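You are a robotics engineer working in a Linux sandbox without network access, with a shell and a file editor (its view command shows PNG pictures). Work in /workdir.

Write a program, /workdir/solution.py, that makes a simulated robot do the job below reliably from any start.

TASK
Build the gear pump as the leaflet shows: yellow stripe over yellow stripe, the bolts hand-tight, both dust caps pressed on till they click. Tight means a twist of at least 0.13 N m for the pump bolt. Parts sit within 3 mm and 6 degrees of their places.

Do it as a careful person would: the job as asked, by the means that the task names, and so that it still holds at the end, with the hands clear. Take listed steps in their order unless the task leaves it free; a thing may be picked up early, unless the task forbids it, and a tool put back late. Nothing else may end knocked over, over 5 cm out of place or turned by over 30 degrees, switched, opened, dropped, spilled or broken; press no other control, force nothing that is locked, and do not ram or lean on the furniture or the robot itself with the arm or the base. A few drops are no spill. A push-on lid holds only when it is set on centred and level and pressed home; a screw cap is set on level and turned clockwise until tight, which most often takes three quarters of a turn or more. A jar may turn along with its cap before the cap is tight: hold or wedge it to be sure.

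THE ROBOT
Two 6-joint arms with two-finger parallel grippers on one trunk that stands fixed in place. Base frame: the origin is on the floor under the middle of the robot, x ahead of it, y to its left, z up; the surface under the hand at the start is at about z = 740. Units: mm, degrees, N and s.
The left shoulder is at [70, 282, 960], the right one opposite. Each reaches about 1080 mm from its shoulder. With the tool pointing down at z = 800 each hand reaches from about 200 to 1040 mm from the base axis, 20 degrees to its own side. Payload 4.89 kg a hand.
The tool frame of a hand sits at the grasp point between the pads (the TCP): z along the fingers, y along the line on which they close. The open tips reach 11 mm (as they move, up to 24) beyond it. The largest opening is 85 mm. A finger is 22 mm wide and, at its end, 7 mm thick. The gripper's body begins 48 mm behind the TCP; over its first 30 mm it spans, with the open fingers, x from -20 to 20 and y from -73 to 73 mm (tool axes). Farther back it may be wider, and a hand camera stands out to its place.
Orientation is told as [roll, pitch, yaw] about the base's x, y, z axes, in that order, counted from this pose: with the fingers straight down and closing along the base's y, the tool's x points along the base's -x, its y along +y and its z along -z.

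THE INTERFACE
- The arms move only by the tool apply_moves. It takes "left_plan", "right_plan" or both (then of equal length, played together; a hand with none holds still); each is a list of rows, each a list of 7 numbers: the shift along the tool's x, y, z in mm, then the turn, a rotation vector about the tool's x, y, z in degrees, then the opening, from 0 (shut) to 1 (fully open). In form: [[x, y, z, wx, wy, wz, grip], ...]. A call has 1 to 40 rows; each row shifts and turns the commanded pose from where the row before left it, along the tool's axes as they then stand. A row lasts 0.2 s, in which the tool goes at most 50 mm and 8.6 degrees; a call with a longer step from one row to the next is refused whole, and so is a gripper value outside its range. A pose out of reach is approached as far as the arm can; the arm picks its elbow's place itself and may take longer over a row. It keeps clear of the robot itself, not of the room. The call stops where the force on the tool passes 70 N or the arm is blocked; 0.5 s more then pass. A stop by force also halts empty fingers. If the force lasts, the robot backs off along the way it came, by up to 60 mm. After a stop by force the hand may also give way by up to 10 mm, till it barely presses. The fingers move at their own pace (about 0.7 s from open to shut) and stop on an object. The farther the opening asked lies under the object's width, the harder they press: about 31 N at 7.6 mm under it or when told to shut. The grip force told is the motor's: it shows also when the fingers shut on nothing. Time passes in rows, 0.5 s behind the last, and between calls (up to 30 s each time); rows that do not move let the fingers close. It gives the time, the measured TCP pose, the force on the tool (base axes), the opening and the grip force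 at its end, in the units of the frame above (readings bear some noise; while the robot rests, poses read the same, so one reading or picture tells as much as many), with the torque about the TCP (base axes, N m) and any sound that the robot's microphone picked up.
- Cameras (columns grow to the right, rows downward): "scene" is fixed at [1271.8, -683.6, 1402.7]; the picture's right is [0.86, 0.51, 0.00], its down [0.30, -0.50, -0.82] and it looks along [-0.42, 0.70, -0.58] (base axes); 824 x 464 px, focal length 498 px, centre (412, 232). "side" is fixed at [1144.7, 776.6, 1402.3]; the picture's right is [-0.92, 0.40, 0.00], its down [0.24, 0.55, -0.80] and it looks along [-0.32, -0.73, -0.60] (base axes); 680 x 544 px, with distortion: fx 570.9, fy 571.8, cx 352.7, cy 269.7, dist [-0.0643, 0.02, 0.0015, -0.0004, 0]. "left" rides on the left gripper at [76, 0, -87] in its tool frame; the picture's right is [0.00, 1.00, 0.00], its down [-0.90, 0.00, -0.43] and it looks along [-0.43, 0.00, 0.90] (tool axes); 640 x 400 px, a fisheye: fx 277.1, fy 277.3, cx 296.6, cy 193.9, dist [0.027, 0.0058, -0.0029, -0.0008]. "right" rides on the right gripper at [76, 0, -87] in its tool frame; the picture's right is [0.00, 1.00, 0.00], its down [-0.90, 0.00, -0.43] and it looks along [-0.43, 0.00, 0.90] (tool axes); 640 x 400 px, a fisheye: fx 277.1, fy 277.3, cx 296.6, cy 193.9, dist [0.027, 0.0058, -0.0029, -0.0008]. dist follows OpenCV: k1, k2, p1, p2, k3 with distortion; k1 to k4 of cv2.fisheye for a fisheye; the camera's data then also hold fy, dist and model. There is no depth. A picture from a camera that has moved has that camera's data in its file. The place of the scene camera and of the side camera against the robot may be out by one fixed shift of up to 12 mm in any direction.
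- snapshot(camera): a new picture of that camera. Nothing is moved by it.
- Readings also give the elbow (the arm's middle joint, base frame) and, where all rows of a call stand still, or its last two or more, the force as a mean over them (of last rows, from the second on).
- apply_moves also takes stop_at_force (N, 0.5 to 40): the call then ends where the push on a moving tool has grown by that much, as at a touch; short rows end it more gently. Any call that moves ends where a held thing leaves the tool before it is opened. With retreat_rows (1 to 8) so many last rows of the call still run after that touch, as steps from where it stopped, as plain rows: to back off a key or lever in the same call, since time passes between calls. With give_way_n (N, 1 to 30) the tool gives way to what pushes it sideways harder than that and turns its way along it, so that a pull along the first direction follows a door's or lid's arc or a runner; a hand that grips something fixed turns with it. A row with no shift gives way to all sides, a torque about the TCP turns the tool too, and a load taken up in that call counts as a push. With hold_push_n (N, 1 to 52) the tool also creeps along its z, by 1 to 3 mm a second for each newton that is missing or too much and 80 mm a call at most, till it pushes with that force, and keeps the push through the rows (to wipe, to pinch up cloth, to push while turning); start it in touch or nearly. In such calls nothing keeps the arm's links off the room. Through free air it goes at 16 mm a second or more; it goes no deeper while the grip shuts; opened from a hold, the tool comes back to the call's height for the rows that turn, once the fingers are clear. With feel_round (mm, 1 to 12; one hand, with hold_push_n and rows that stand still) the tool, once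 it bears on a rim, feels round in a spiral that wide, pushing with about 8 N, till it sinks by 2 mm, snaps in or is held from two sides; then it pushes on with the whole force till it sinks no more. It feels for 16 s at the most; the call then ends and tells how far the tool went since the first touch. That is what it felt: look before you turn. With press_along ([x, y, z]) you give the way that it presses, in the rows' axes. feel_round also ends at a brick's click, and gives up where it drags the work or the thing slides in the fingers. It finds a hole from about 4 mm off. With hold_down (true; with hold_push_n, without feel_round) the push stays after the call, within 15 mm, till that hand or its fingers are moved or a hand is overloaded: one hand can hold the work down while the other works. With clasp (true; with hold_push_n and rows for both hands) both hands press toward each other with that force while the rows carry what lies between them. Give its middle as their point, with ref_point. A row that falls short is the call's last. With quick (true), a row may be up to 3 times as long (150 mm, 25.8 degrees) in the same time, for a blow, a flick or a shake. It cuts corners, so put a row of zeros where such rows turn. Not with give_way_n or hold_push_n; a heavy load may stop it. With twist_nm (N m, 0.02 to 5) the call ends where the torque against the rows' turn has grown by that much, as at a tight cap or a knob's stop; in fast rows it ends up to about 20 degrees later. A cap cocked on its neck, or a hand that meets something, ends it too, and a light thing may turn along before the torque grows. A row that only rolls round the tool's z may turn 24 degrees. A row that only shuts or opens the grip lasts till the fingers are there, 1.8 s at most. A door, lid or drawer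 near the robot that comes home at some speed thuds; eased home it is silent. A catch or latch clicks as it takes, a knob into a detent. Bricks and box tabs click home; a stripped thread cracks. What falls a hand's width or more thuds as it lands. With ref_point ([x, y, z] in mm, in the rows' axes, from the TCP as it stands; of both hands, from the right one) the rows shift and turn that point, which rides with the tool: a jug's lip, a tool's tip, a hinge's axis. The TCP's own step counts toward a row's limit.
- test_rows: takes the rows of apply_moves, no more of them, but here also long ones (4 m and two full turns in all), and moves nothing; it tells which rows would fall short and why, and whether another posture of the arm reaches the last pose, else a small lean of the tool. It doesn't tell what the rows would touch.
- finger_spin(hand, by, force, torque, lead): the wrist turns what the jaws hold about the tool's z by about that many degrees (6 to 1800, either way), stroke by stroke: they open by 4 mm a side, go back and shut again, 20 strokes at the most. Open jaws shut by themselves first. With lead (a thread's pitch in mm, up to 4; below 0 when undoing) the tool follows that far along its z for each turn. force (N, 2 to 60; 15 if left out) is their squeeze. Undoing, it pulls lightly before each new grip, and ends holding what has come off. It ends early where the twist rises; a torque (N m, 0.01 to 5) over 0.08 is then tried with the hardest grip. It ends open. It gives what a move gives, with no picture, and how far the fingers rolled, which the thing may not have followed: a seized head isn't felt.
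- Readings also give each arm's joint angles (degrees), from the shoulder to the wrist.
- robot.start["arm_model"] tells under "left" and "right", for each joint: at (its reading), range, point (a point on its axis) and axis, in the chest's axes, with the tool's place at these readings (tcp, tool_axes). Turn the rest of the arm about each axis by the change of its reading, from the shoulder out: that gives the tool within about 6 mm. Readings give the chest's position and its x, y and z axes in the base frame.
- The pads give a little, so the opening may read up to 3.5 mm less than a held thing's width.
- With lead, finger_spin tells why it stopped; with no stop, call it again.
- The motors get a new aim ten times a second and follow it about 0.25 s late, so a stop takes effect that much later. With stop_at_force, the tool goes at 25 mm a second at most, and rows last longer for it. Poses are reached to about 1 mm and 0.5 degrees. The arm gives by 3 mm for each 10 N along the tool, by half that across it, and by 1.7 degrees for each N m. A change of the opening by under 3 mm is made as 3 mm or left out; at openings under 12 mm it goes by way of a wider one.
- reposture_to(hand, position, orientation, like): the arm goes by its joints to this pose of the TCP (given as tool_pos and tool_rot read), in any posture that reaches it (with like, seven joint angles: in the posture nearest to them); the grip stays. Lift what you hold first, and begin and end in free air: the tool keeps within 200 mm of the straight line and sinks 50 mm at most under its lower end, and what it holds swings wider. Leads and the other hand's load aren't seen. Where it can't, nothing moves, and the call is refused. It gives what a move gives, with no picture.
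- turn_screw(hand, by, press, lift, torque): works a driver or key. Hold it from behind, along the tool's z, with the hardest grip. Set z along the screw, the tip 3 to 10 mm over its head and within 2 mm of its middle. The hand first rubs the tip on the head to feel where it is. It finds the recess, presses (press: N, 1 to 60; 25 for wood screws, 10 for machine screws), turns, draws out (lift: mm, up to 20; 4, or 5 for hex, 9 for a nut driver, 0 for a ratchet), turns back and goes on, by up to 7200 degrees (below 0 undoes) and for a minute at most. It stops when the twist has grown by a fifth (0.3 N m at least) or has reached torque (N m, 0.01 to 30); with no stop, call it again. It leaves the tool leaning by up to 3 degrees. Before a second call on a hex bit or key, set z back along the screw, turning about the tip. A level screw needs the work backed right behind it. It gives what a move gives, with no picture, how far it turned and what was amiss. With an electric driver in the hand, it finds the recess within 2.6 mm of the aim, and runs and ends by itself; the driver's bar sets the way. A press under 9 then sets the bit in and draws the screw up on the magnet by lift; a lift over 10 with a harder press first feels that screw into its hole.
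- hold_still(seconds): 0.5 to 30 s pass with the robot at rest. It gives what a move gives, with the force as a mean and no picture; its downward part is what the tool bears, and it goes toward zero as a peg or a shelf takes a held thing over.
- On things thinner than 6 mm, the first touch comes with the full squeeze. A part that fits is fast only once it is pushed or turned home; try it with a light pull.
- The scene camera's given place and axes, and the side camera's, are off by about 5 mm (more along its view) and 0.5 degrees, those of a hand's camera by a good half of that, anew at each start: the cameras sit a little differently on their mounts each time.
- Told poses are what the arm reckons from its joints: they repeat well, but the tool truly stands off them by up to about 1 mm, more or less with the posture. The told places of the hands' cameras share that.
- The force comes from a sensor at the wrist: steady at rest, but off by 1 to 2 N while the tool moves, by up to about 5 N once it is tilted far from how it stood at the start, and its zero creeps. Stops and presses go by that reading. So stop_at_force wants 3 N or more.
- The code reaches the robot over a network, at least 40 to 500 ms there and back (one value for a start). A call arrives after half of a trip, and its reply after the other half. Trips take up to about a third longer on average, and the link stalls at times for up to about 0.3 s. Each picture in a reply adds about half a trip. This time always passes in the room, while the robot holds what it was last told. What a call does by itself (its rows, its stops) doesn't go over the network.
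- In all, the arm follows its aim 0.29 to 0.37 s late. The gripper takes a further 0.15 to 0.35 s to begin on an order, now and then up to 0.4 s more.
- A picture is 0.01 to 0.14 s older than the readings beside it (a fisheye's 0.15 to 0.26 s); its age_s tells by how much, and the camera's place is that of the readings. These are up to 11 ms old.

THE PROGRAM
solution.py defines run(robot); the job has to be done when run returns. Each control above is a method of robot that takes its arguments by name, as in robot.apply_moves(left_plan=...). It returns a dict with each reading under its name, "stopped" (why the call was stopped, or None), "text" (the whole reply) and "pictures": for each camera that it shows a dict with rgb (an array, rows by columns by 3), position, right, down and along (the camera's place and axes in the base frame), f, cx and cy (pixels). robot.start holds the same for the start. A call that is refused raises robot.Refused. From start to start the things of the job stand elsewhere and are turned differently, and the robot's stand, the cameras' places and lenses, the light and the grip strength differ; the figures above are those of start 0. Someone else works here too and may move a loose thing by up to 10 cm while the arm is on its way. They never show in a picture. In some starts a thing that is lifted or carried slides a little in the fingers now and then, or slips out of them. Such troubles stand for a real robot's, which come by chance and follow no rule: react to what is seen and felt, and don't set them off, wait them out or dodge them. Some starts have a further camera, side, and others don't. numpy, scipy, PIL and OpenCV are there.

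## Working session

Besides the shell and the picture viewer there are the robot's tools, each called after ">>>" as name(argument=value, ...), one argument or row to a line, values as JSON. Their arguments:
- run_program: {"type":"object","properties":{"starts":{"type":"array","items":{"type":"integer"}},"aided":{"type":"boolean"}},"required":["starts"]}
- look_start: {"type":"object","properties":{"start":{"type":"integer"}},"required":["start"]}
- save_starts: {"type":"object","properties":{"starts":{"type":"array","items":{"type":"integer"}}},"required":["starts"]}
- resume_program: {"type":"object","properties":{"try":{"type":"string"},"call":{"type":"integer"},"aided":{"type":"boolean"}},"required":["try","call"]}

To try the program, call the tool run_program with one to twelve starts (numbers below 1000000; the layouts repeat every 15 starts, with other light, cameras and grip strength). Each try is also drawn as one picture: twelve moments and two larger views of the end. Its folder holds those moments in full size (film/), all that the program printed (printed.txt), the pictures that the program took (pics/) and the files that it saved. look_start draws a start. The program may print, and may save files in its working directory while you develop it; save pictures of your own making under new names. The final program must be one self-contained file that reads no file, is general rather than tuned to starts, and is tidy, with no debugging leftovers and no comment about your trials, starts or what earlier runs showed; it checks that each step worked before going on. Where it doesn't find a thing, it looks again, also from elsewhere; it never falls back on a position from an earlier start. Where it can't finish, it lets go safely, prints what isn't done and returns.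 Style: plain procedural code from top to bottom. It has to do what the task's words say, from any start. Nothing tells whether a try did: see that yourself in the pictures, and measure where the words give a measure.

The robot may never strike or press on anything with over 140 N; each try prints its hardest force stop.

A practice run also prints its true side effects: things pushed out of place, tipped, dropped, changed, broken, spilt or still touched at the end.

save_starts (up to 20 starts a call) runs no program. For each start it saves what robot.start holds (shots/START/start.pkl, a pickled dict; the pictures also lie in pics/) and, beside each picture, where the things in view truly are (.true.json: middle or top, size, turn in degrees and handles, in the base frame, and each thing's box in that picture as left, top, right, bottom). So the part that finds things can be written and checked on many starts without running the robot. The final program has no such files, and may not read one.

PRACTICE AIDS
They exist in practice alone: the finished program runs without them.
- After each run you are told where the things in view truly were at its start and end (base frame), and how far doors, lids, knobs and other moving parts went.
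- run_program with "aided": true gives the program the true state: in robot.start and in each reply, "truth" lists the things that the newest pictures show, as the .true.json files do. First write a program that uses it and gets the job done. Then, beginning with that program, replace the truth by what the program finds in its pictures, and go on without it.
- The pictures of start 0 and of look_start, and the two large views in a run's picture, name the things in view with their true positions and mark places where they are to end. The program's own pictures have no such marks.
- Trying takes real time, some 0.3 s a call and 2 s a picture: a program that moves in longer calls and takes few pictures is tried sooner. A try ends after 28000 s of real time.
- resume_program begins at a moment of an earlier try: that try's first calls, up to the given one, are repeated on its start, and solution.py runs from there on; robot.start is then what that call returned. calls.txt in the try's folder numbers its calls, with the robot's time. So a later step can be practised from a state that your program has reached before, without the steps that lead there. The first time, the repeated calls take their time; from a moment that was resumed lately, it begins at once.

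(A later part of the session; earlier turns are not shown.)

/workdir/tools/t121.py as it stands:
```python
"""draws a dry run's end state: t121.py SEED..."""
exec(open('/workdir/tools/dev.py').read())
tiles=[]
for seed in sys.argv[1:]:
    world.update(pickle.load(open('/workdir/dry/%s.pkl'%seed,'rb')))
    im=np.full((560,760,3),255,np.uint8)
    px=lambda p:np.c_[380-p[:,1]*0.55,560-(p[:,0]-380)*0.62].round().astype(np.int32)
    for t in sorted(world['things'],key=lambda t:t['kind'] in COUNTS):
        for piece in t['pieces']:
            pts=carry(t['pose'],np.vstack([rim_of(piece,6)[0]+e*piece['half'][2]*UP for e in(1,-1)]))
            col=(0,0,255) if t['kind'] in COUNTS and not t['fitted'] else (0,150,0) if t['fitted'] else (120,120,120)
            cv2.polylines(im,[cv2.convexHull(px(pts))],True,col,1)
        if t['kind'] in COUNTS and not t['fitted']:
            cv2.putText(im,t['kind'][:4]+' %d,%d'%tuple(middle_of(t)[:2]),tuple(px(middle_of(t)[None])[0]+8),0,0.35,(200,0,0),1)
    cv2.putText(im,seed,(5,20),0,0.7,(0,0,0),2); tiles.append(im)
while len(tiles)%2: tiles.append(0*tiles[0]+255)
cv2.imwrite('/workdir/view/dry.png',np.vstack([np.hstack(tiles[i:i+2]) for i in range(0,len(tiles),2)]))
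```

```bash
cd /workdir && cat src/15_arm.py
```

```text
# ---------------------------------------------------------------- the arms

UPPER_ARM, FOREARM, WRIST_ASIDE, WRIST_AHEAD, HAND_LENGTH = 425.0, 392.0, 134.0, 100.0, 242.0
CAMERA_PLACE = np.array([76.0, 0.0, -87.0])
# The first joint is kept from swinging outward, since the room beside the robot is not mapped.
JOINT_RANGES = np.array([(-26, 120), (-60, 108), (9, 160), (-20, 250), (18, 162), (-172, 172)], float)


def shoulder_of(hand):
    return np.array([60.0, 420.0 * SIDE[hand], 960.0])


def joints_for(hand, poses):
    """The six joint angles for each tool pose; not finite where the arm cannot take it."""
    side, x, z = SIDE[hand], poses[..., :3, 0], poses[..., :3, 2]
    hub = poses[..., :3, 3] - HAND_LENGTH * z - shoulder_of(hand)
    with np.errstate(invalid="ignore"):
        heading = np.arctan2(hub[..., 1], hub[..., 0]) + side * np.arcsin(WRIST_ASIDE / length(hub[..., :2]))
        ahead = np.stack([np.cos(heading), np.sin(heading), 0 * heading], -1)
        left = np.cross(UP, ahead)
        link = unit(np.cross(z, left))
        wrist = hub - WRIST_AHEAD * link
        out, up = (wrist * ahead).sum(-1), wrist[..., 2]
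        elbow = np.arccos((out ** 2 + up ** 2 - UPPER_ARM ** 2 - FOREARM ** 2) / (2 * UPPER_ARM * FOREARM))
        lift = np.arctan2(out, up) - np.arctan2(FOREARM * np.sin(elbow), UPPER_ARM + FOREARM * np.cos(elbow))
        pitch = lift + elbow + np.arctan2(link[..., 2], (link * ahead).sum(-1))
        swing = np.pi / 2 + side * np.arctan2((z * left).sum(-1), (z * np.cross(left, link)).sum(-1))
        roll = side * np.arctan2((np.cross(link, x) * z).sum(-1), -(link * x).sum(-1))
        joints = np.degrees(np.stack([-side * heading, lift, elbow, pitch, swing, roll], -1))
    return joints


def links_of(hand, joints):
    """The tool poses for these joint angles, and balls (x, y, z, radius) that enclose the arm."""
    side, angles = SIDE[hand], np.radians(joints)[..., None]
    heading, lift, elbow, pitch, swing, roll = np.moveaxis(angles, -2, 0)
    ahead = np.concatenate([np.cos(heading), -side * np.sin(heading), 0 * heading], -1)
    left = np.cross(UP, ahead)
    inward = -side * left
    rising = ahead * np.sin(lift) + UP * np.cos(lift)
    bend = shoulder_of(hand) + UPPER_ARM * rising
    onward = ahead * np.sin(lift + elbow) + UP * np.cos(lift + elbow)
    wrist = bend + FOREARM * onward
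    link = ahead * np.cos(lift + elbow - pitch) - UP * np.sin(lift + elbow - pitch)
    hub = wrist + WRIST_ASIDE * inward + WRIST_AHEAD * link
    z = np.cross(left, link) * np.sin(swing) + inward * np.cos(swing)
    x = side * np.cross(z, link) * np.sin(roll) - link * np.cos(roll)
    poses = np.zeros(z.shape[:-1] + (4, 4))
    poses[..., :3, :], poses[..., 3, 3] = np.stack([x, np.cross(z, x), z, hub + HAND_LENGTH * z], -1), 1
    upper, fore = bend + 138 * inward, bend + 7 * inward
    tubes = [(upper - UPPER_ARM * rising, upper - 140 * rising, 54, 8), (upper - 110 * rising, upper + 19 * inward, 79, 5), (upper, upper, 79, 1),
             (fore, fore + 70 * onward, 57, 3), (fore + 100 * onward, fore + 310 * onward, 39, 9),
             (fore + 330 * onward, fore + 402 * onward, 63, 4), (wrist, wrist + 120 * inward, 44, 5),
             (hub - 118 * link, hub + 10 * link, 47, 5), (hub - 20 * z, hub + 100 * z, 44, 5)]
    balls = [np.concatenate([a + (b - a) * share, radius + 0 * heading], -1)
             for a, b, radius, count in tubes for share in np.linspace(0, 1, count)]
    return poses, np.stack(balls, -2)


def tip_reach(width):
    """How far the fingertips stand beyond the TCP at this opening."""
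    return float(np.interp(width, (0, 10, 21, 34, 47, 59, 72, 85), (24, 24.4, 24.1, 23.1, 21.6, 19.4, 15.9, 10.7)))


def finger_balls(width):
    """The finger on the +y side as balls in the tool's frame: the pad, and the links behind it."""
    y, z = width / 2, tip_reach(width)
    crank = np.interp(width, (0, 58, 85), (56, 62, 62)), np.interp(width, (0, 85), (-64, -88))
    pad = [(x, y + out, z - back, 0) for x in np.linspace(-11, 11, 5)
           for out, back in ((0, 0), (7, 0), (0, 9), (14, 7), (0, 18), (15, 18), (0, 28), (17, 28), (0, 37))]
    links = [ball for x in (-1, 1) for ball in (
        (7 * x, y + 17, z - 40, 6.5), (9 * x, y + 25.5, z - 51, 7), (14 * x, y + 7.5, z - 44.5, 6),
        (9 * x, (y + 25.5 + crank[0]) / 2, (z - 51 + crank[1]) / 2, 8), (9 * x, *crank, 9))]
    return np.array(pad, float), np.array(links)


def hand_balls(width):
    finger = np.vstack(finger_balls(width))
    body = [(x, y, -60, 12) for x in (-8, 8) for y in (-25, 0, 25)]
    body += [(0, 0, -105, 42), (-41, 0, -100, 26), (48, 0, -108, 20), (72, 0, -96, 24), (90, 0, -96, 24)]
    return np.vstack([finger, finger * (1, -1, 1, 1), body])


def within_ranges(joints):
    return ((joints > JOINT_RANGES[:, 0]) & (joints < JOINT_RANGES[:, 1])).all(-1)


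def room_at(hand, joints, balls, things):
    """The least distance of the arm and these tool balls to the bench and to each thing, for each row of joint angles."""
    poses, arm = links_of(hand, joints)
    centres = np.concatenate([arm[..., :3], balls[:, :3] @ poses[:, :3, :3].swapaxes(1, 2) + poses[:, None, :3, 3]], 1)
    radii = np.concatenate([arm[0, :, 3], balls[:, 3]])
    low, high = centres - radii[:, None], centres + radii[:, None]
    room = np.full((1 + len(things), len(joints)), 40.0)
    room[0] = low[..., 2].min(1) - BENCH
    for row, thing in zip(room[1:], things):
        corners = carry(thing["pose"], thing["corners"])
        near = low[..., 2] < corners[:, 2].max() + 40
        near[near] = ((low[near] < corners.max(0) + 40) & (high[near] > corners.min(0) - 40)).all(1)
        which, ball = np.nonzero(near)
        np.minimum.at(row, which, distance_to([thing], centres[near], 110.0) - radii[ball])
    return room


def strain(hand, poses, width, things):
    """How awkward each tool pose is, by its nearness to things and to the joints' ends; infinite where it cannot be."""
    joints = joints_for(hand, poses)
    cost, able = np.full(len(poses), np.inf), within_ranges(joints)
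    if able.any():
        joints = joints[able]
        room = room_at(hand, joints, hand_balls(width), things)
        nearness = (6 / (np.maximum(room[1:], 0) + 1) ** 1.3 * (room[1:] < 25)).sum(0)
        awkward = nearness + (14 / joints[:, 2]) ** 2 + 0.3 * (joints[:, 5] / 172) ** 4
        cost[able] = np.where(room.min(0) > 0.4, awkward, np.inf)
    return cost


def chain(stops):
    """Joint angles in small steps through these stops."""
    pace = np.array([0.7, 0.7, 1.0, 2.0, 2.0, 4.0])
    legs = [np.linspace(a, b, 2 + int((abs(b - a) / pace).sum()))[1:] for a, b in zip(stops, stops[1:])]
    return np.vstack([stops[0]] + legs)


def high_detours(first, last):
    """Joint angles by which the arm may pass over things, the plainest way first."""
    lift, fold = np.array([0, -1, 0, -1, 0, 0]), np.array([0, -0.8, 1, 0.2, 0, 0])
    lifts = sorted(itertools.product((0, 3, 6, 10, 15, 22), repeat=2), key=sum)
    detours = [[first + a * lift, last + b * lift] for a, b in lifts]
    chance = np.random.default_rng(0)
    for _ in range(120):
        a, b, c = chance.uniform(0, (12, 12, 30))
        halfway = first + chance.uniform() * (last - first) + c * lift + chance.normal(0, 20) * fold
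        halfway += chance.normal(0, (12, 0, 0, 10, 10, 30))
        detours.append([first + a * lift + chance.uniform(0, 12) * fold, halfway, last + b * lift + chance.uniform(0, 12) * fold])
    return detours


def low_detours(hand, first, last, balls, things):
    """Joint angles by which the hand keeps close over the bench, so that its load cannot fall far; the lowest way first."""
    ends = links_of(hand, np.array([first, last]))[0]
    share = np.linspace(0, 1, 8 + int(sum(gap(*ends)) / 20))[:, None]
    line = links_of(hand, first + share * (last - first))[0]
    own = (line[:, 2, :3] @ balls[:, :3].T + line[:, 2, 3:] - balls[:, 3]).min(1) - BENCH
    aside, heights, detours = unit(np.cross(UP, (ends[1] - ends[0])[:3, 3])), np.arange(12, 200, 12.0), []
    for bulge in (0, 40, -40, 80, -80, 140, -140):
        way = shifted(line, bulge * np.sin(np.pi * share) * aside - own[:, None] * UP)
        joints = joints_for(hand, np.array([raised(way, height) for height in heights]))
        free = within_ranges(joints)
        free[free] = room_at(hand, joints[free], balls, things).min(0) > 11 if free.any() else []
        floor = np.where(free.any(0), heights[free.argmax(0)], own)
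        floor[[0, -1]] = own[[0, -1]]
        floor = (ndimage.maximum_filter1d(floor, 3) - 30 * (len(share) - 1) * abs(share - share.T)).max(1)
        way = shifted(way, floor[:, None] * UP)
        detours.append((length(np.diff(way[:, :3, 3], axis=0)) @ floor[1:], joints_for(hand, way[1:-1])))
    return [detour for _, detour in sorted(detours, key=lambda one: one[0]) if np.isfinite(detour).all()]


def find_route(hand, start, goal, balls, things, loaded):
    """Tool poses from start to goal that keep clear of everything, or None."""
    first, last = ends = joints_for(hand, np.array([start, goal]))
    if not np.isfinite(ends).all():
        return None
    end_room = room_at(hand, ends, balls, things).min(0)
    choices = [(7, detour) for detour in low_detours(hand, first, last, balls, things)] if loaded else []
    for wanted, detour in choices + list(itertools.product((22, 8), high_detours(first, last))):
        joints = chain([first, *detour, last])
        if ((joints < np.minimum(JOINT_RANGES[:, 0], ends.min(0))) | (joints > np.maximum(JOINT_RANGES[:, 1], ends.max(0)))).any():
            continue
        poses = links_of(hand, joints)[0]
        gone = np.r_[0, np.cumsum(length(np.diff(poses[:, :3, 3], axis=0)))]
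        need = np.minimum(*(room - 1.5 + 0.25 * np.maximum(way - 50, 0) for room, way in zip(end_room, (gone, gone[-1] - gone))))
        if (room_at(hand, joints, balls, things).min(0) > np.minimum(need, wanted)).all():
            return poses
    return None
```

```bash
cd /workdir && python tools/t121.py 1004 1047 1048 1011 && grep -c . dry/1047.txt && grep -v FRESH dry/1047.txt | tail -30; grep -v FRESH dry/1048.txt | head -20
```

```text
131
STEP 9
  plan bushing [ 981.62 -145.65  750.  ] upright fit right tilt 36 cost 2.2  [859.62 -84.1  832.38]
   close in 55.0 upright [ 981.75 -146.07  750.  ] moved 0.4 0.0 
   close in 22 upright [ 981.55 -146.26  750.  ] moved 0.6 0.0 
   gripped 0 [0. 0. 0.]
   fit gripped [0. 0. 0.] share 1.00
   slip [-0.  0.  0.] [-0. -0. -0.]
   touch right over 0.0
STEP 10
  plan cover [1090.1  -163.83  761.  ] upright fetch right tilt 54 cost 6.5 upright [ 620. -450.  740.]
   close in 55.0 upright [1089.72 -163.44  761.  ] moved 0.5 0.0 
   close in 22 upright [1090.17 -163.78  761.  ] moved 0.1 0.0 
   gripped 0 [0. 0. 0.]
   fit gripped [0. 0. 0.] share 1.00
   slip [-0. -0. -0.] [0. 0. 0.]
  plan cover [ 620. -450.  761.] upright fit right tilt 20 cost 0.9  [859.67 -99.6  833.08]
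   close in 55.0 upright [ 620.68 -449.75  761.  ] moved 0.7 0.0 
   close in 22 upright [ 620.41 -448.7   761.  ] moved 1.4 0.0 
   gripped 0 [0. 0. 0.]
   fit gripped [0. 0. 0.] share 1.00
   slip [ 0. -0. -0.] [-0. -0. -0.]
   touch right over 0.0
STEP 11
TROUBLE no grip on the bolt @ place_part>move_part
TROUBLE no grip on the bolt @ place_part>move_part
TROUBLE no grip on the bolt @ place_part>move_part
TROUBLE no grip on the bolt @ place_part>move_part
TROUBLE no grip on the bolt @ place_part>move_part
TROUBLE no grip on the bolt @ place_part>move_part
TROUBLE too many attempts at the bolt @ do_step
/workdir/runs/051_start159/wmap.pkl
  plan housing [1009.18  105.3   751.  ] upright fetch left tilt 30 cost 6.3 upright [720. 450. 740.]
   close in 55.0 upright [1009.56  105.    751.  ] moved 0.5 0.0 
   close in 22 upright [1009.77  104.3   751.  ] moved 1.2 0.0 
   gripped 0 [0. 0. 0.]
   fit gripped [0. 0. 0.] share 1.00
   slip [-0. -0. -0.] [-0.  0. -0.]
  plan bolt [731.66 275.26 747.78] lying sweep left tilt 8 cost 10.1  [-34.82 -60.72   0.  ]
   shove: moved 0.3 0.0 
TROUBLE no grip on the bolt @ move_part
TROUBLE no grip on the bolt @ move_part
TROUBLE no grip on the bolt @ move_part
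TROUBLE no grip on the bolt @ move_part
TROUBLE no grip on the bolt @ move_part
TROUBLE no grip on the bolt @ move_part
TROUBLE no grip on the bolt @ move_part
STEP 0
  plan bushing [ 883.89 -150.7   750.  ] upright fit right tilt 10 cost 1.9  [859.3   34.2  790.21]
   close in 55.0 upright [ 884.14 -150.39  750.  ] moved 0.4 0.0 
   close in 22 upright [ 884.28 -150.33  750.  ] moved 0.5 0.0 
```

View /workdir/view/dry.png

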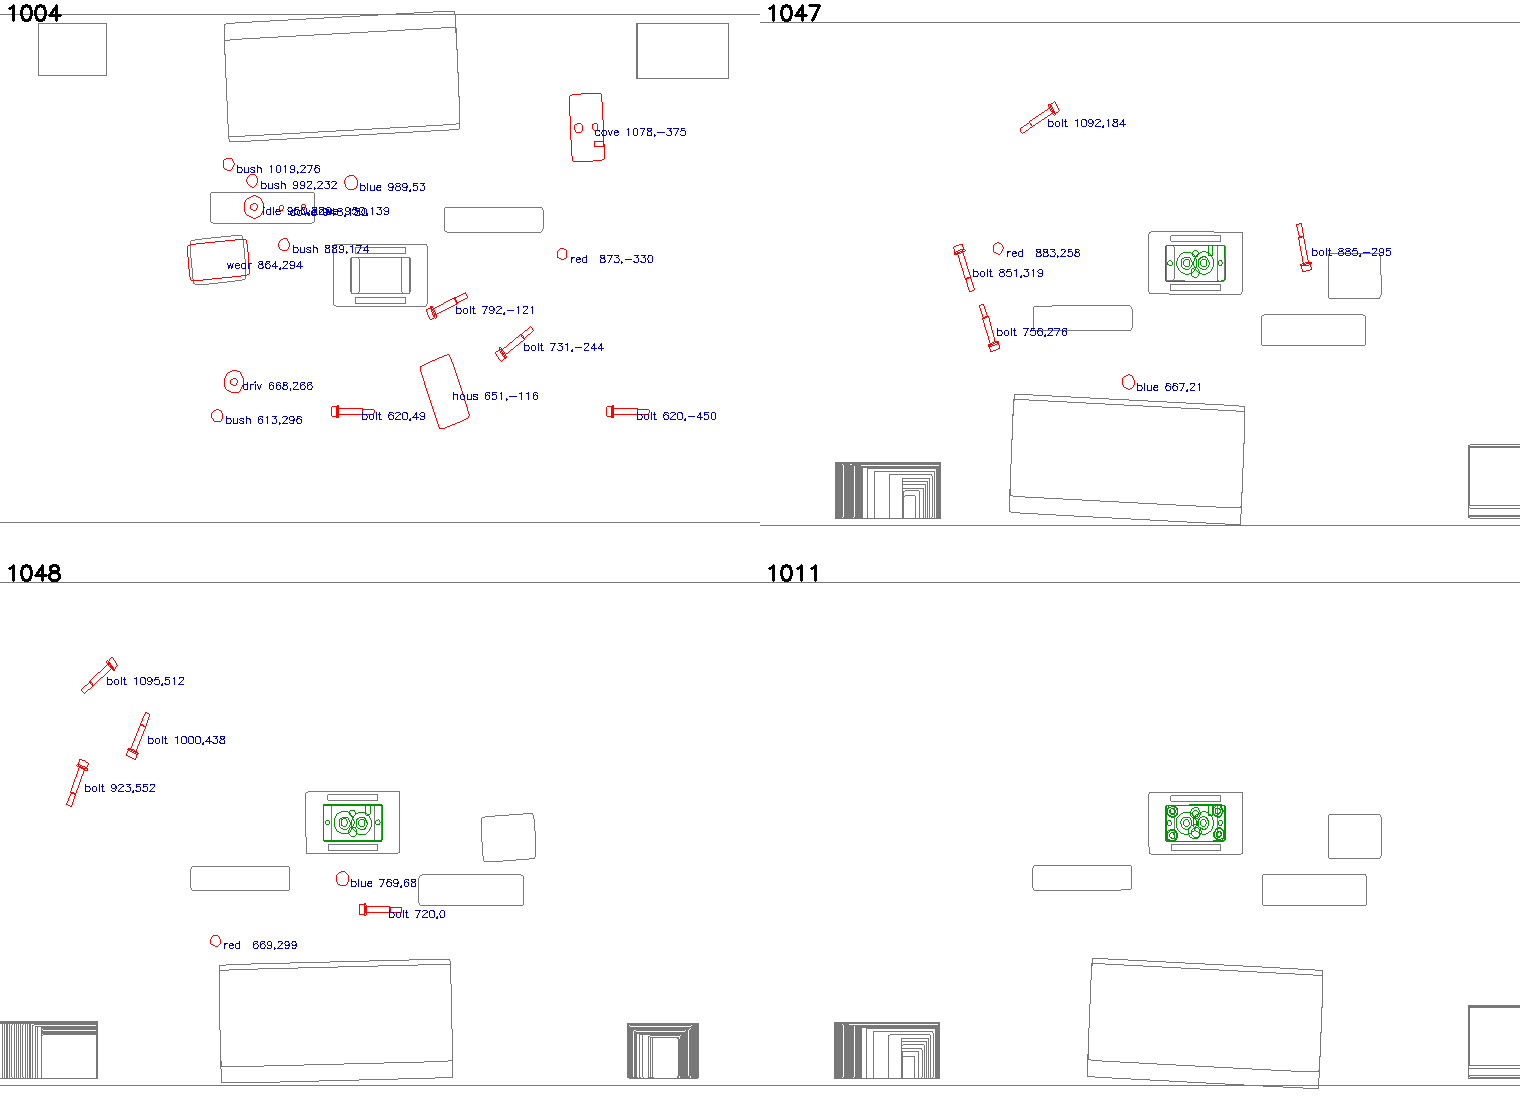

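```bash
cd /workdir && pkill -f tools/dry.py; sleep 1; for d in runs/05[124]_*; do n=$(grep -c "slide_leaflet" $d/log.txt 2>/dev/null); [ "$n" != "0" ] && echo $d $n; done; grep -E "plan|STEP|TROUBLE" dry/1011.txt | head -40; tail -n 4 dry/fresh_a.out dry/fresh_b.out
```

```text
runs/051_start161 1
runs/051_start164 1
runs/052_start176 1
runs/054_start191 1
runs/054_start194 2
runs/054_start196 1
  plan bushing [1028.14 -154.26  750.  ] upright slide_leaflet right tilt 35 cost 18.0  [  5.13 109.88   0.  ]
  plan bolt [1026.99   66.98  747.78] lying slide_leaflet left tilt 25 cost 10.3  [  -6.62 -141.85   -0.  ]
  plan bushing [1028.14 -154.26  750.  ] upright slide_leaflet right tilt 25 cost 18.0  [  6.62 141.85   0.  ]
  plan bolt [1026.99   66.98  747.78] lying slide_leaflet left tilt 25 cost 10.3  [  -6.62 -141.85   -0.  ]
  plan bushing [1028.14 -154.26  750.  ] upright slide_leaflet right tilt 25 cost 18.0  [  6.62 141.85   0.  ]
  plan bolt [1026.99   66.98  747.78] lying slide_leaflet left tilt 25 cost 10.3  [  -6.62 -141.85   -0.  ]
  plan bushing [1028.14 -154.26  750.  ] upright slide_leaflet right tilt 25 cost 18.0  [  6.62 141.85   0.  ]
  plan bolt [1026.99   66.98  747.78] lying slide_leaflet left tilt 25 cost 10.3  [  -6.62 -141.85   -0.  ]
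  plan bushing [1028.14 -154.26  750.  ] upright slide_leaflet right tilt 25 cost 18.0  [  6.62 141.85   0.  ]
  plan bolt [1026.99   66.98  747.78] lying slide_leaflet left tilt 25 cost 10.3  [  -6.62 -141.85   -0.  ]
  plan bushing [1028.14 -154.26  750.  ] upright slide_leaflet right tilt 25 cost 18.0  [  6.62 141.85   0.  ]
  plan bolt [1026.99   66.98  747.78] lying slide_leaflet left tilt 25 cost 10.3  [  -6.62 -141.85   -0.  ]
STEP 0
  plan bushing [ 713.53 -166.01  750.  ] upright fit right tilt 10 cost 1.6  [ 859.79 -114.51  789.71]
STEP 1
  plan bushing [ 718.07 -437.53  750.  ] upright fit right tilt 10 cost 2.0  [859.61 -83.51 789.71]
STEP 2
  plan dowel [ 749.42 -240.51  799.  ] upright fit right tilt 0 cost 1.4  [ 859.97 -145.01  789.71]
STEP 3
  plan dowel [ 749.42 -279.51  799.  ] upright fit right tilt 20 cost 1.6  [859.43 -53.01 789.71]
STEP 4
  plan wear plate [ 838.6  -390.24  753.  ] upright fit right tilt 36 cost 3.4  [859.7  -99.01 801.71]
STEP 5
  plan idler gear [ 750.92 -330.51  813.  ] upright fit right tilt 20 cost 0.5  [859.61 -83.51 791.71]
STEP 6
  plan drive gear [ 876.96 -268.91  790.  ] upright fit right tilt 20 cost 0.8  [ 859.79 -114.51  753.71]
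STEP 7
  plan housing [ 968.66 -225.64  751.  ] upright fetch right tilt 30 cost 8.2 upright [ 620. -450.  740.]
  plan housing [ 620. -450.  751.] upright fit right tilt 20 cost 1.3  [859.7  -99.01 809.71]
STEP 8
  plan bushing [ 647.59 -326.41  750.  ] upright fit right tilt 20 cost 1.6  [ 859.79 -114.51  831.71]
STEP 9
  plan bushing [1028.14 -154.26  750.  ] upright slide_leaflet right tilt 25 cost 15.0  [  4.76 101.89   0.  ]
  plan bushing [1028.14 -154.26  750.  ] upright fit right tilt 60 cost 6.9  [859.61 -83.51 831.71]
STEP 10
  plan cover [894.5  164.78 761.  ] upright fit left tilt 36 cost 1.8  [ 859.73 -100.43  831.54]
STEP 11
  plan bolt [ 694.71 -124.79  747.78] lying fetch right tilt 15 cost 5.0 lying [ 720.  -163.   744.6]
  plan bolt [ 720.   -125.13  747.78] lying fit right tilt 38 cost 2.2  [ 879.05 -140.67  801.71]
STEP 12
==> dry/fresh_a.out <==
1014 051_start161 ok plans 19 events 0 cpu 108 []
1015 051_start162 ok plans 23 events 0 cpu 156 []
1016 051_start163 ok plans 19 events 0 cpu 92 []
1017 051_start164 ok plans 21 events 0 cpu 99 []

==> dry/fresh_b.out <==
1051 051_start162 ok plans 21 events 0 cpu 112 []
1052 051_start163 ok plans 19 events 0 cpu 78 []
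1053 051_start164 ok plans 33 events 0 cpu 196 []
1054 051_start165 ok plans 20 events 0 cpu 120 []
```

```bash
cd /workdir && cat src/60_handling.py
```

```text
# ---------------------------------------------------------------- taking and leaving

def pose_like(thing, wanted):
    """Of the poses that put a part where it is, the one most like the wanted one."""
    if thing["way"] != "lying" and thing["kind"] not in PLATES:
        return shifted(wanted, (thing["pose"] - wanted)[:3, 3])
    poses = same_poses(thing["kind"], thing["way"], thing["pose"])
    return poses[np.argmin(gap(poses, wanted)[1])]


def draw_back(hand, rise=0.0):
    """Lifts the hand straight by rise, and takes it on to where it has room."""
    start, balls, things = raised(world["aim"][hand], rise), carried_balls(hand), obstacles(hand)
    ways = unit(np.vstack([UP, UP - start[:3, 2], -start[:3, 2], UP + ring(1, 8), 0.12 * UP + ring(1, 12)]))
    reaches = np.arange(0, 61, 4.0)
    poses = np.array([shifted(start, reach * way) for way in ways for reach in reaches])
    joints = joints_for(hand, poses)
    able, joints = within_ranges(joints).reshape(len(ways), -1), np.nan_to_num(joints)
    room = room_at(hand, joints, balls, things).reshape(-1, *able.shape)
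    able &= (room >= np.minimum(room[..., :1] - 0.4, 3)).all(0)
    able[:, 0] = True
    shut_room = room_at(hand, joints, balls if world["held"] else hand_balls(0), things).min(0).reshape(able.shape)
    merit = np.minimum(np.minimum(room.min(0), shut_room), 18) - 0.03 * reaches + 2 * ways[:, 2:]
    goal = poses[np.argmax(np.where(np.cumprod(able, 1), merit, -np.inf))]
    if not play(hand, between(world["aim"][hand], start, 4) + between(start, goal, 5), stop_at_force=16):
        raise Trouble("the hand is caught")
    take_up_drift(hand)


def holds(hand, width):
    return -3.5 < opening(hand) - width < 2.5 and opening(hand) > world["grip"][hand] + 1.5


def close_in(thing, plan):
    """Brings the open fingers round a part, looking twice. Gives False where it has moved too far for the plan."""
    hand, grip = plan["hand"], plan["grip"]
    world["grip"][hand] = grip["open"]
    travel(hand, plan["from"] @ grip["tool"] @ frame((0, 0, -STAND_OFF)))
    for back, nearer in ((STAND_OFF, 22), (22, 0)):
        if not spot(thing, look(hand)) and back == STAND_OFF and not thing.get("confirmed"):
            log("   not seen", middle_of(thing), true_near(thing))  # DEV
            search_near(thing)
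            return False
        pose = pose_like(thing, plan["from"])
        tool, (distance, angle) = pose @ grip["tool"], gap(pose, plan["from"])
        log("   close in", back, thing["way"], middle_of(thing), "moved %.1f %.1f" % (distance, angle), true_near(thing))  # DEV
        blocked = np.isinf(strain(hand, tool[None], grip["open"], obstacles(hand, thing)))
        if distance > 6 or angle > 12 or blocked:
            if back < STAND_OFF:
                draw_back(hand)
            return False
        lined_up = tool @ frame((0, 0, 4 - back))
        if not play(hand, between(world["aim"][hand], lined_up, 4, 2) + between(lined_up, tool @ frame((0, 0, -nearer)), 4), stop_at_force=6):
            log("   stopped at", (inverse(tool) @ tool_pose(hand))[:3, 3])  # DEV
            if gap(tool_pose(hand), tool)[0] > 3:
                raise Trouble("something is in the fingers' way")
            play(hand, [raised(world["aim"][hand], 1)])
    return True


def ease_off(hand):
    """Turns a held plate level while lifting its lower end, which frees one that is cocked on a dowel."""
    start = world["aim"][hand]
    pose = start @ world["held"]["pose"]
    low, high = sorted(carry(pose, [(-DOWEL_X, 0, 4), (DOWEL_X, 0, 4)]), key=lambda point: point[2])
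    level = raised(turned(start, np.degrees(np.cross(pose[:3, 2], UP)), low), high[2] - low[2])
    play(hand, between(start, level, 1.5, 1), stop_at_force=25)
    log("   eased off", (tool_pose(hand) - level)[:3, 3], force_on(hand), world["reply"]["stopped"])  # DEV


def pick(thing, plan):
    """Takes a part up and notes how it sits in the fingers. Gives False where the plan has to be made anew."""
    hand, grip = plan["hand"], plan["grip"]
    if not close_in(thing, plan):
        return False
    set_grip(hand, grip["width"] - 4 if thing["kind"] in CAPS else 0)
    log("   gripped", opening(hand), force_on(hand))  # DEV
    if not holds(hand, grip["width"]):
        if thing.get("confirmed") and opening(hand) < world["grip"][hand] + 2:
            world["ruled out"].append(dict(thing))
        set_grip(hand, grip["open"])
        draw_back(hand)
        search_near(thing)
        raise Trouble("the fingers missed the " + thing["kind"])
    pose, share = fit_resting(thing, [look(hand)], others(thing), 0.7, spans=(3, 2, 1.5))
    log("   fit gripped", (inverse(tool_pose(hand)) @ (pose - thing["pose"]))[:3, 3], "share %.2f" % share)  # DEV
    if share > 0.5:
        thing["pose"] = pose
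    place = pose_like(thing, plan["from"])
    slip = inverse(tool_pose(hand)) @ place @ grip["tool"]
    log("   slip", slip[:3, 3], turn_of(slip))  # DEV
    seat = frame(slip[:3, 3] * (1, 0, 1), turn_of(slip) * (0, 1, 0)) @ inverse(grip["tool"])
    rise = thing["sunk"] + 5 if thing["sunk"] else 3
    world["held"] = {"thing": thing, "pose": seat, "grip": grip, "from": place, "mouth": place[2, 3] + rise}
    if thing["kind"] in PLATES and thing["sunk"] and 2.5 < np.degrees(np.arccos(min(place[2, 2], 1))) < 20:
        ease_off(hand)
    draw_back(hand, rise)
    return True


def check_hold(hand):
    """Makes sure that the part is still held, and follows it where it has slid in the fingers."""
    held, kind, view = world["held"], world["held"]["thing"]["kind"], look(hand)
    if not holds(hand, held["grip"]["width"]):
        raise Trouble("the " + kind + " has left the fingers")
    tool, pinch = tool_pose(hand), (0, 0, tip_reach(held["grip"]["width"]) - 8)
    down = -tool[2, :3] * (1, 0, 1)

    def slide_for(numbers):
        return numbers[0] * down + (numbers[1], numbers[4], numbers[2])

    def seat_for(numbers):
        return shifted(turned(held["pose"], (0, numbers[3], 0), pinch), slide_for(numbers))

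    def fit_for(aside, spread, spans):
        start = np.array([0, aside, 0, 0, 0])
        change, share = fit_edges(held["thing"], lambda change: [(view, tool @ seat_for(start + change))], spread, spans)
        return start + change, share

    numbers, share = fit_for(0, (0.5, 0.15, 0.15, 0.4, 0.3), (2.5, 2, 1.5))
    asides = both_ways(0, 10, 20, 30, 40) if kind in PLATES and share < 0.5 else [0]
    wide, wide_share = max((fit_for(aside, (4, 2, 2, 4, 0.3), (10, 7, 5, 3, 2, 1.5)) for aside in asides), key=lambda one: one[1])
    log("   in hand", numbers, "%.2f" % share, "wide", wide, "%.2f" % wide_share, "width", opening(hand))  # DEV
    keep_view(view, held["thing"], tool @ seat_for(numbers), "held")  # DEV
    log_true(held["thing"], tool, held["pose"])  # DEV
    if wide_share > max(share + 0.2, 0.55):
        numbers, share = wide, wide_share
    if share > 0.5:
        held["pose"] = seat_for(numbers * (1, 1, 1, 1, 0))
        if length(slide_for(numbers)) > 17:
            raise Trouble("the " + kind + " has slid too far in the fingers")


def swing_round(thing, plan):
    """Pinches a lying part askew, so that it swings round, and lets go of it again."""
    if close_in(thing, plan):
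        set_grip(plan["hand"], 0)
        thing["pose"] = pose_like(thing, plan["from"]) @ plan["grip"]["swing"]
        set_grip(plan["hand"], plan["grip"]["open"])
        draw_back(plan["hand"])
        search_near(thing)


def shove_from(thing, plan):
    """Takes the shut fingers near their start. Gives that pose, or None where the part has moved since the plan was made."""
    hand, before = plan["hand"], thing["pose"]
    world["grip"][hand] = 0
    travel(hand, plan["tool"] @ frame((0, 0, -STAND_OFF)))
    if not spot(thing, look(hand)) and not thing.get("confirmed"):
        search_near(thing)
        return None
    distance, angle = gap(pose_like(thing, before), before)
    log("   shove: moved %.1f %.1f" % (distance, angle), true_near(thing))  # DEV
    return plan["tool"] if distance < 3.5 and angle < 10 else None


def drag(thing, plan):
    """Draws a part over the bench under the shut fingertips."""
    hand, tool = plan["hand"], shove_from(thing, plan)
    if tool is not None:
        feel(hand, raised(tool, 6) @ frame((0, 0, -4)), 6)
        if abs(feel(hand, raised(world["aim"][hand], -16), 4, 1.5) - 7) > 5:
            raise Trouble("the fingertips missed the " + thing["kind"])
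        start = world["aim"][hand]
        press(hand, [start] * 8 + between(start, shifted(start, plan["shift"]), 4), 9)
        thing["pose"] = shifted(thing["pose"], (tool_pose(hand) - start)[:3, 3] * (1, 1, 0))
        draw_back(hand, 10)
        search_near(thing)


def sweep(thing, plan):
    """Pushes a part over the bench ahead of the shut fingertips."""
    hand, tool = plan["hand"], shove_from(thing, plan)
    if tool is not None:
        if feel(hand, tool, 5) > 3:
            raise Trouble("something is in the fingers' way")
        start = raised(world["aim"][hand], 0.5)
        left = feel(hand, shifted(start, plan["shift"]), 9)
        thing["pose"] = shifted(plan["to"], -left * unit(plan["shift"]))
        feel(hand, shifted(world["aim"][hand], -6 * unit(plan["shift"])), 9)
        draw_back(hand)
        search_near(thing)


def slide_leaflet(_, plan):
    """Pushes the leaflet's stand along with the shut fingertips, and looks where it has come to."""
    hand, back, (foot, leaflet) = plan["hand"], -15 * unit(plan["shift"]), named("leaflet", "leaflet foot")
    world["grip"][hand] = 0
    travel(hand, shifted(plan["tool"], back))
    feel(hand, shifted(plan["tool"], plan["shift"]), 20)
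    glide(hand, shifted(plan["tool"], back), 6)
    views = looks_at(carry(plan["tool"], (0, 0, tip_reach(0))), 170, 2)
    fits = [fit_resting(dict(leaflet, pose=shifted(leaflet["pose"], share * plan["shift"])), views, others(leaflet), 4, spans=(8, 6, 4, 3, 2))
            for share in (1, 0.5, 0)]
    log("   slid", [((one[0] - leaflet["pose"])[:3, 3], "%.2f" % one[1]) for one in fits])  # DEV
    leaflet["pose"] = max(fits, key=lambda one: one[1])[0]
    foot["pose"] = leaflet["pose"] @ inverse(frame(*LEAFLET_ON_FOOT))


def let_go(hand, pose, width):
    thing, world["held"] = world["held"]["thing"], None
    thing["pose"] = pose
    set_grip(hand, width)
    draw_back(hand)


def set_down(hand, pose, rise=0.0):
    """Sets the held part down in this pose; rise is the depth of the hole that it goes into."""
    held = world["held"]
    travel(hand, raised(pose, rise + 12) @ inverse(held["pose"]))
    if not work_in(hand, pose, 8 if rise < 10 else 4, 4):
        raise Trouble("the " + held["thing"]["kind"] + " could not be set down")
    let_go(hand, pose, held["grip"]["open"])


def fetch(thing, plan):
    """Takes a part to another rest on the bench. One that may topple there is looked at anew; a cap's ends look alike, and keep their sides."""
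    if pick(thing, plan):
        set_down(plan["hand"], plan["to"])
        unsteady = plan["way"] != thing["way"] or "gear" in thing["kind"]
        thing.update(make_rest(plan["way"]), pose=plan["rest"], confirmed=False)
        found = unsteady and search_near(thing)
        if found and found["kind"] in CAPS and found["pose"][:3, 2] @ plan["rest"][:3, 2] < 0 and found["way"] == "lying" == plan["way"]:
            found["pose"] = end_for_end(found)


# ---------------------------------------------------------------- fitting

def force_on(hand):
    return np.array(world["reply"][hand + "_wrist_force"])


def circle(hand, radius, about):
    """One round under a light push, with a slight twist about a point."""
    centre = raised(world["aim"][hand], -2.2)
    rounds = zip(ring(radius, 10), ring(0.4 * radius, 5).tolist() * 2)
    poses = [shifted(turned(centre, twist[1] * UP, about), shift) for shift, twist in rounds]
    play(hand, [centre, *poses, poses[0], centre, raised(centre, 2.2)])


def work_in(hand, goal, slack, beyond):
    """Lowers the held part to a pose under a light push, and feels for the way wherever it catches."""
    held, tries, level, hanging = world["held"], 0, np.inf, force_on(hand)
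    kind, tool = held["thing"]["kind"], raised(goal, -beyond) @ inverse(held["pose"])
    while tries < 5:
        glide(hand, shifted(tool, (world["aim"][hand] - tool)[2, 3] * UP), 1.5)
        left = feel(hand, tool, 5, 1.0 if kind in PLATES else 1.6) - beyond
        log("   felt left %.1f" % left, "force", force_on(hand) - hanging, "moment", np.array(world["reply"][hand + "_moment"]), "off", (tool_pose(hand) - tool)[:2, 3], world["reply"]["stopped"])  # DEV
        if not holds(hand, held["grip"]["width"]):
            raise Trouble("the " + kind + " has left the fingers")
        if left < slack:
            return True
        tries, level = 0 if left < level - 2 else tries + 1, min(level, left)
        about = carry(tool @ held["pose"], (0, 0, 0))
        if kind == "drive gear" and abs(left - 22) < 5:
            glide(hand, raised(world["aim"][hand], 3))
            tool = turned(tool, (9, -18, 27, -36, 13, 9)[tries] * UP, about)
        elif kind not in PLATES and tries in (0, 2):
            press(hand, [world["aim"][hand]] * 2, 9, feel_round=3 + tries)
            log("   feel_round", (tool_pose(hand) - tool)[:3, 3], {k: v for k, v in world["reply"].items() if not k.startswith(("left", "right", "chest", "text", "pictures", "truth"))})  # DEV
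            if (tool_pose(hand) - tool)[2, 3] - beyond < left - 2:
                tool = shifted(tool, (tool_pose(hand) - tool)[:3, 3] * (1, 1, 0))
                if (tool_pose(hand) - tool)[2, 3] - beyond < slack:
                    return True
            else:
                glide(hand, raised(world["aim"][hand], 4))
        else:
            circle(hand, 0.8 + 0.45 * tries, about)
            side = (force_on(hand) - hanging) * (1, 1, 0)
            log("   circle", (tool_pose(hand) - tool)[:3, 3], force_on(hand) - hanging)  # DEV
            tool = shifted(tool, np.clip(side / 6, -0.6, 0.6))
    return False


def ease_down(hand, seat):
    """Opens the fingers a little and draws them off, so that a bolt's flange rides down their edges instead of falling."""
    held = world["held"]
    off = shifted(seat, (world["aim"][hand] @ held["pose"] - seat)[:3, 3] * (1, 1, 0)) @ held["grip"]["off"]
    set_grip(hand, 14)
    for _ in range(3):
        play(hand, between(world["aim"][hand], off, 1, 2), stop_at_force=16)
        log("   ease down", (tool_pose(hand) - off)[:3, 3], force_on(hand), world["reply"]["stopped"])  # DEV
        if "left the tool" not in str(world["reply"]["stopped"]):
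            return


def fit(thing, plan):
    """Takes a part to its place in the pump, works it in and lets go."""
    if not pick(thing, plan):
        return
    hand, held, step, seat = plan["hand"], world["held"], plan["step"], plan["to"]
    rise, lift = step[2] - step[1][2], release_lift(step, plan["grip"])
    travel(hand, raised(seat, rise + 13) @ inverse(held["pose"]))
    held["mouth"] = seat[2, 3] + rise + 8
    for _ in range(3):
        check_hold(hand)
        feel(hand, raised(seat, rise + 5) @ inverse(held["pose"]), 8, 4)
        take_up_drift(hand)
        if work_in(hand, raised(seat, lift), 2.5 if lift else 6, 0 if lift else 3):
            if "off" in plan["grip"]:
                ease_down(hand, seat)
            thing.update(make_rest("upright", seat[2, 3]), fitted=step)
            return let_go(hand, seat, plan["grip"]["release"])
        feel(hand, raised(seat, rise + 13) @ inverse(held["pose"]), 16)
    raise Trouble("the " + step[0] + " does not go in")


def over_part(step, width, low, tilts, yaws, leads=0.0):
    """Takes the handier hand, with this opening, over a fitted part. Gives it, and its pose with the tips at low."""
    choices = []
    for hand in SIDE:
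        places = [(seat_pose(hand, step) @ flat(0, 0, 0, yaw), tilt) for yaw in yaws for tilt in both_ways(*tilts)]
        poses = np.array([tips_at(place, tilt, low + 12, width, leads * np.sign(tilt)) for place, tilt in places])
        extra = np.array([abs(tilt) / 10 for _, tilt in places])
        if step[0] == "bolt":
            extra = 5 * extra + np.nan_to_num(joints_for(hand, poses)[:, 5] / 60) ** 2
        pose, cost = easiest(hand, poses, width, extra)
        choices.append((cost + 1.2 * (hand != world["busy"]), hand, pose))
    cost, hand, pose = min(choices)
    if np.isinf(cost):
        raise Trouble("the " + step[0] + " is out of reach")
    world["grip"][hand] = width
    travel(hand, pose)
    return hand, raised(pose, -12)


def touch_top(step):
    """Feels how far over its due height a fitted part's top stands, and rubs it down where it is caught."""
    kind = step[0]
    top = thickness_of(kind) if kind in PLATES else height_of(kind)
    width, yaws = (50, (0, 180)) if kind in PLATES else (15 * (kind == "bushing"), range(0, 360, 15))
    hand, tool = over_part(step, width, top, (0, 3, 6, 9, 14), yaws, 8.0)
    for radius in (1.0, 1.8, 2.5, 0):
        over = feel(hand, raised(tool, -10), 5, 1.6) - 10
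        log("   touch", hand, "over %.1f" % over)  # DEV
        if over < 2.2 or not radius:
            return hand, tool, over
        circle(hand, radius, tool[:3, 3])


def follow_cover(thing):
    """Measures how the cover sits within its play. Gives whether its stripe lies over the base's."""
    hand, seat = world["busy"], seat_pose(world["busy"], STEPS[10])
    views = looks_at(carry(seat, (0, 0, 28)), 75, 1, [hand])
    pose, share = fit_resting(dict(thing, pose=seat), views, others(thing), 1.0, 0.3, (4, 3, 2, 1.5))
    keep_view(views[0], thing, pose, "cover")  # DEV
    shift = inverse(seat) @ pose
    log("   cover", shift[:3, 3], turn_of(shift), "share %.2f" % share)  # DEV
    if share > 0.5:
        world["cover shift"] = flat(*shift[:2, 3], 0, yaw_of(shift))
    right, wrong = (evidence(dict(thing, pose=seat @ flat(0, 0, 0, yaw)), views, []) for yaw in (0, 180))
    log("   cover stripe %.2f %.2f" % (right, wrong))  # DEV
    return wrong < right + 0.1


def tighten(step):
    """Turns a bolt that stands in its hole till the twist rises. The fingertips stay level with its head's last place."""
    hand, tool = over_part(step, 29, height_of("bolt") - BOLT_TRAVEL - 6, (0, 2, 4), range(0, 360, 15))
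    log("   spin tilt %.1f" % np.degrees(np.arccos(-tool[2, 2])), joints_for(hand, tool))  # DEV
    for _ in range(6):
        set_grip(hand, 29)
        glide(hand, raised(tool, max((tool_pose(hand) - tool)[2, 3], 2)), 4)
        if feel(hand, tool, 6, 2) > 2:
            raise Trouble("the fingers do not get round the bolt")
        reply = note(world["robot"].finger_spin(hand=hand, by=600, torque=0.3, lead=0.1))
        world["aim"][hand], world["grip"][hand] = tool_pose(hand), opening(hand)
        log("   spin", (tool_pose(hand) - tool)[:3, 3], opening(hand), reply[hand + "_moment"], {k: v for k, v in reply.items() if not k.startswith(("left", "right", "chest", "text", "pictures", "truth"))})  # DEV
        tight = any(words in str(reply["stopped"]) for words in ("twist", "too hard"))
        if tight:
            break
    set_grip(hand, 29)
    draw_back(hand, 10)
    return tight


def press_home(hand, tool):
    """Presses on a cap, harder and harder, till it snaps."""
    for push in (25, 38, 52):
        if "snap" not in world["sounds"]:
            if push < 40:
                feel(hand, raised(tool, -25), push, 1.5)
            else:
                press(hand, [world["aim"][hand]] * 10, push)
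            log("   pressed", push, (tool_pose(hand) - tool)[2, 3], force_on(hand), world["sounds"])  # DEV
    return "snap" in world["sounds"]
```

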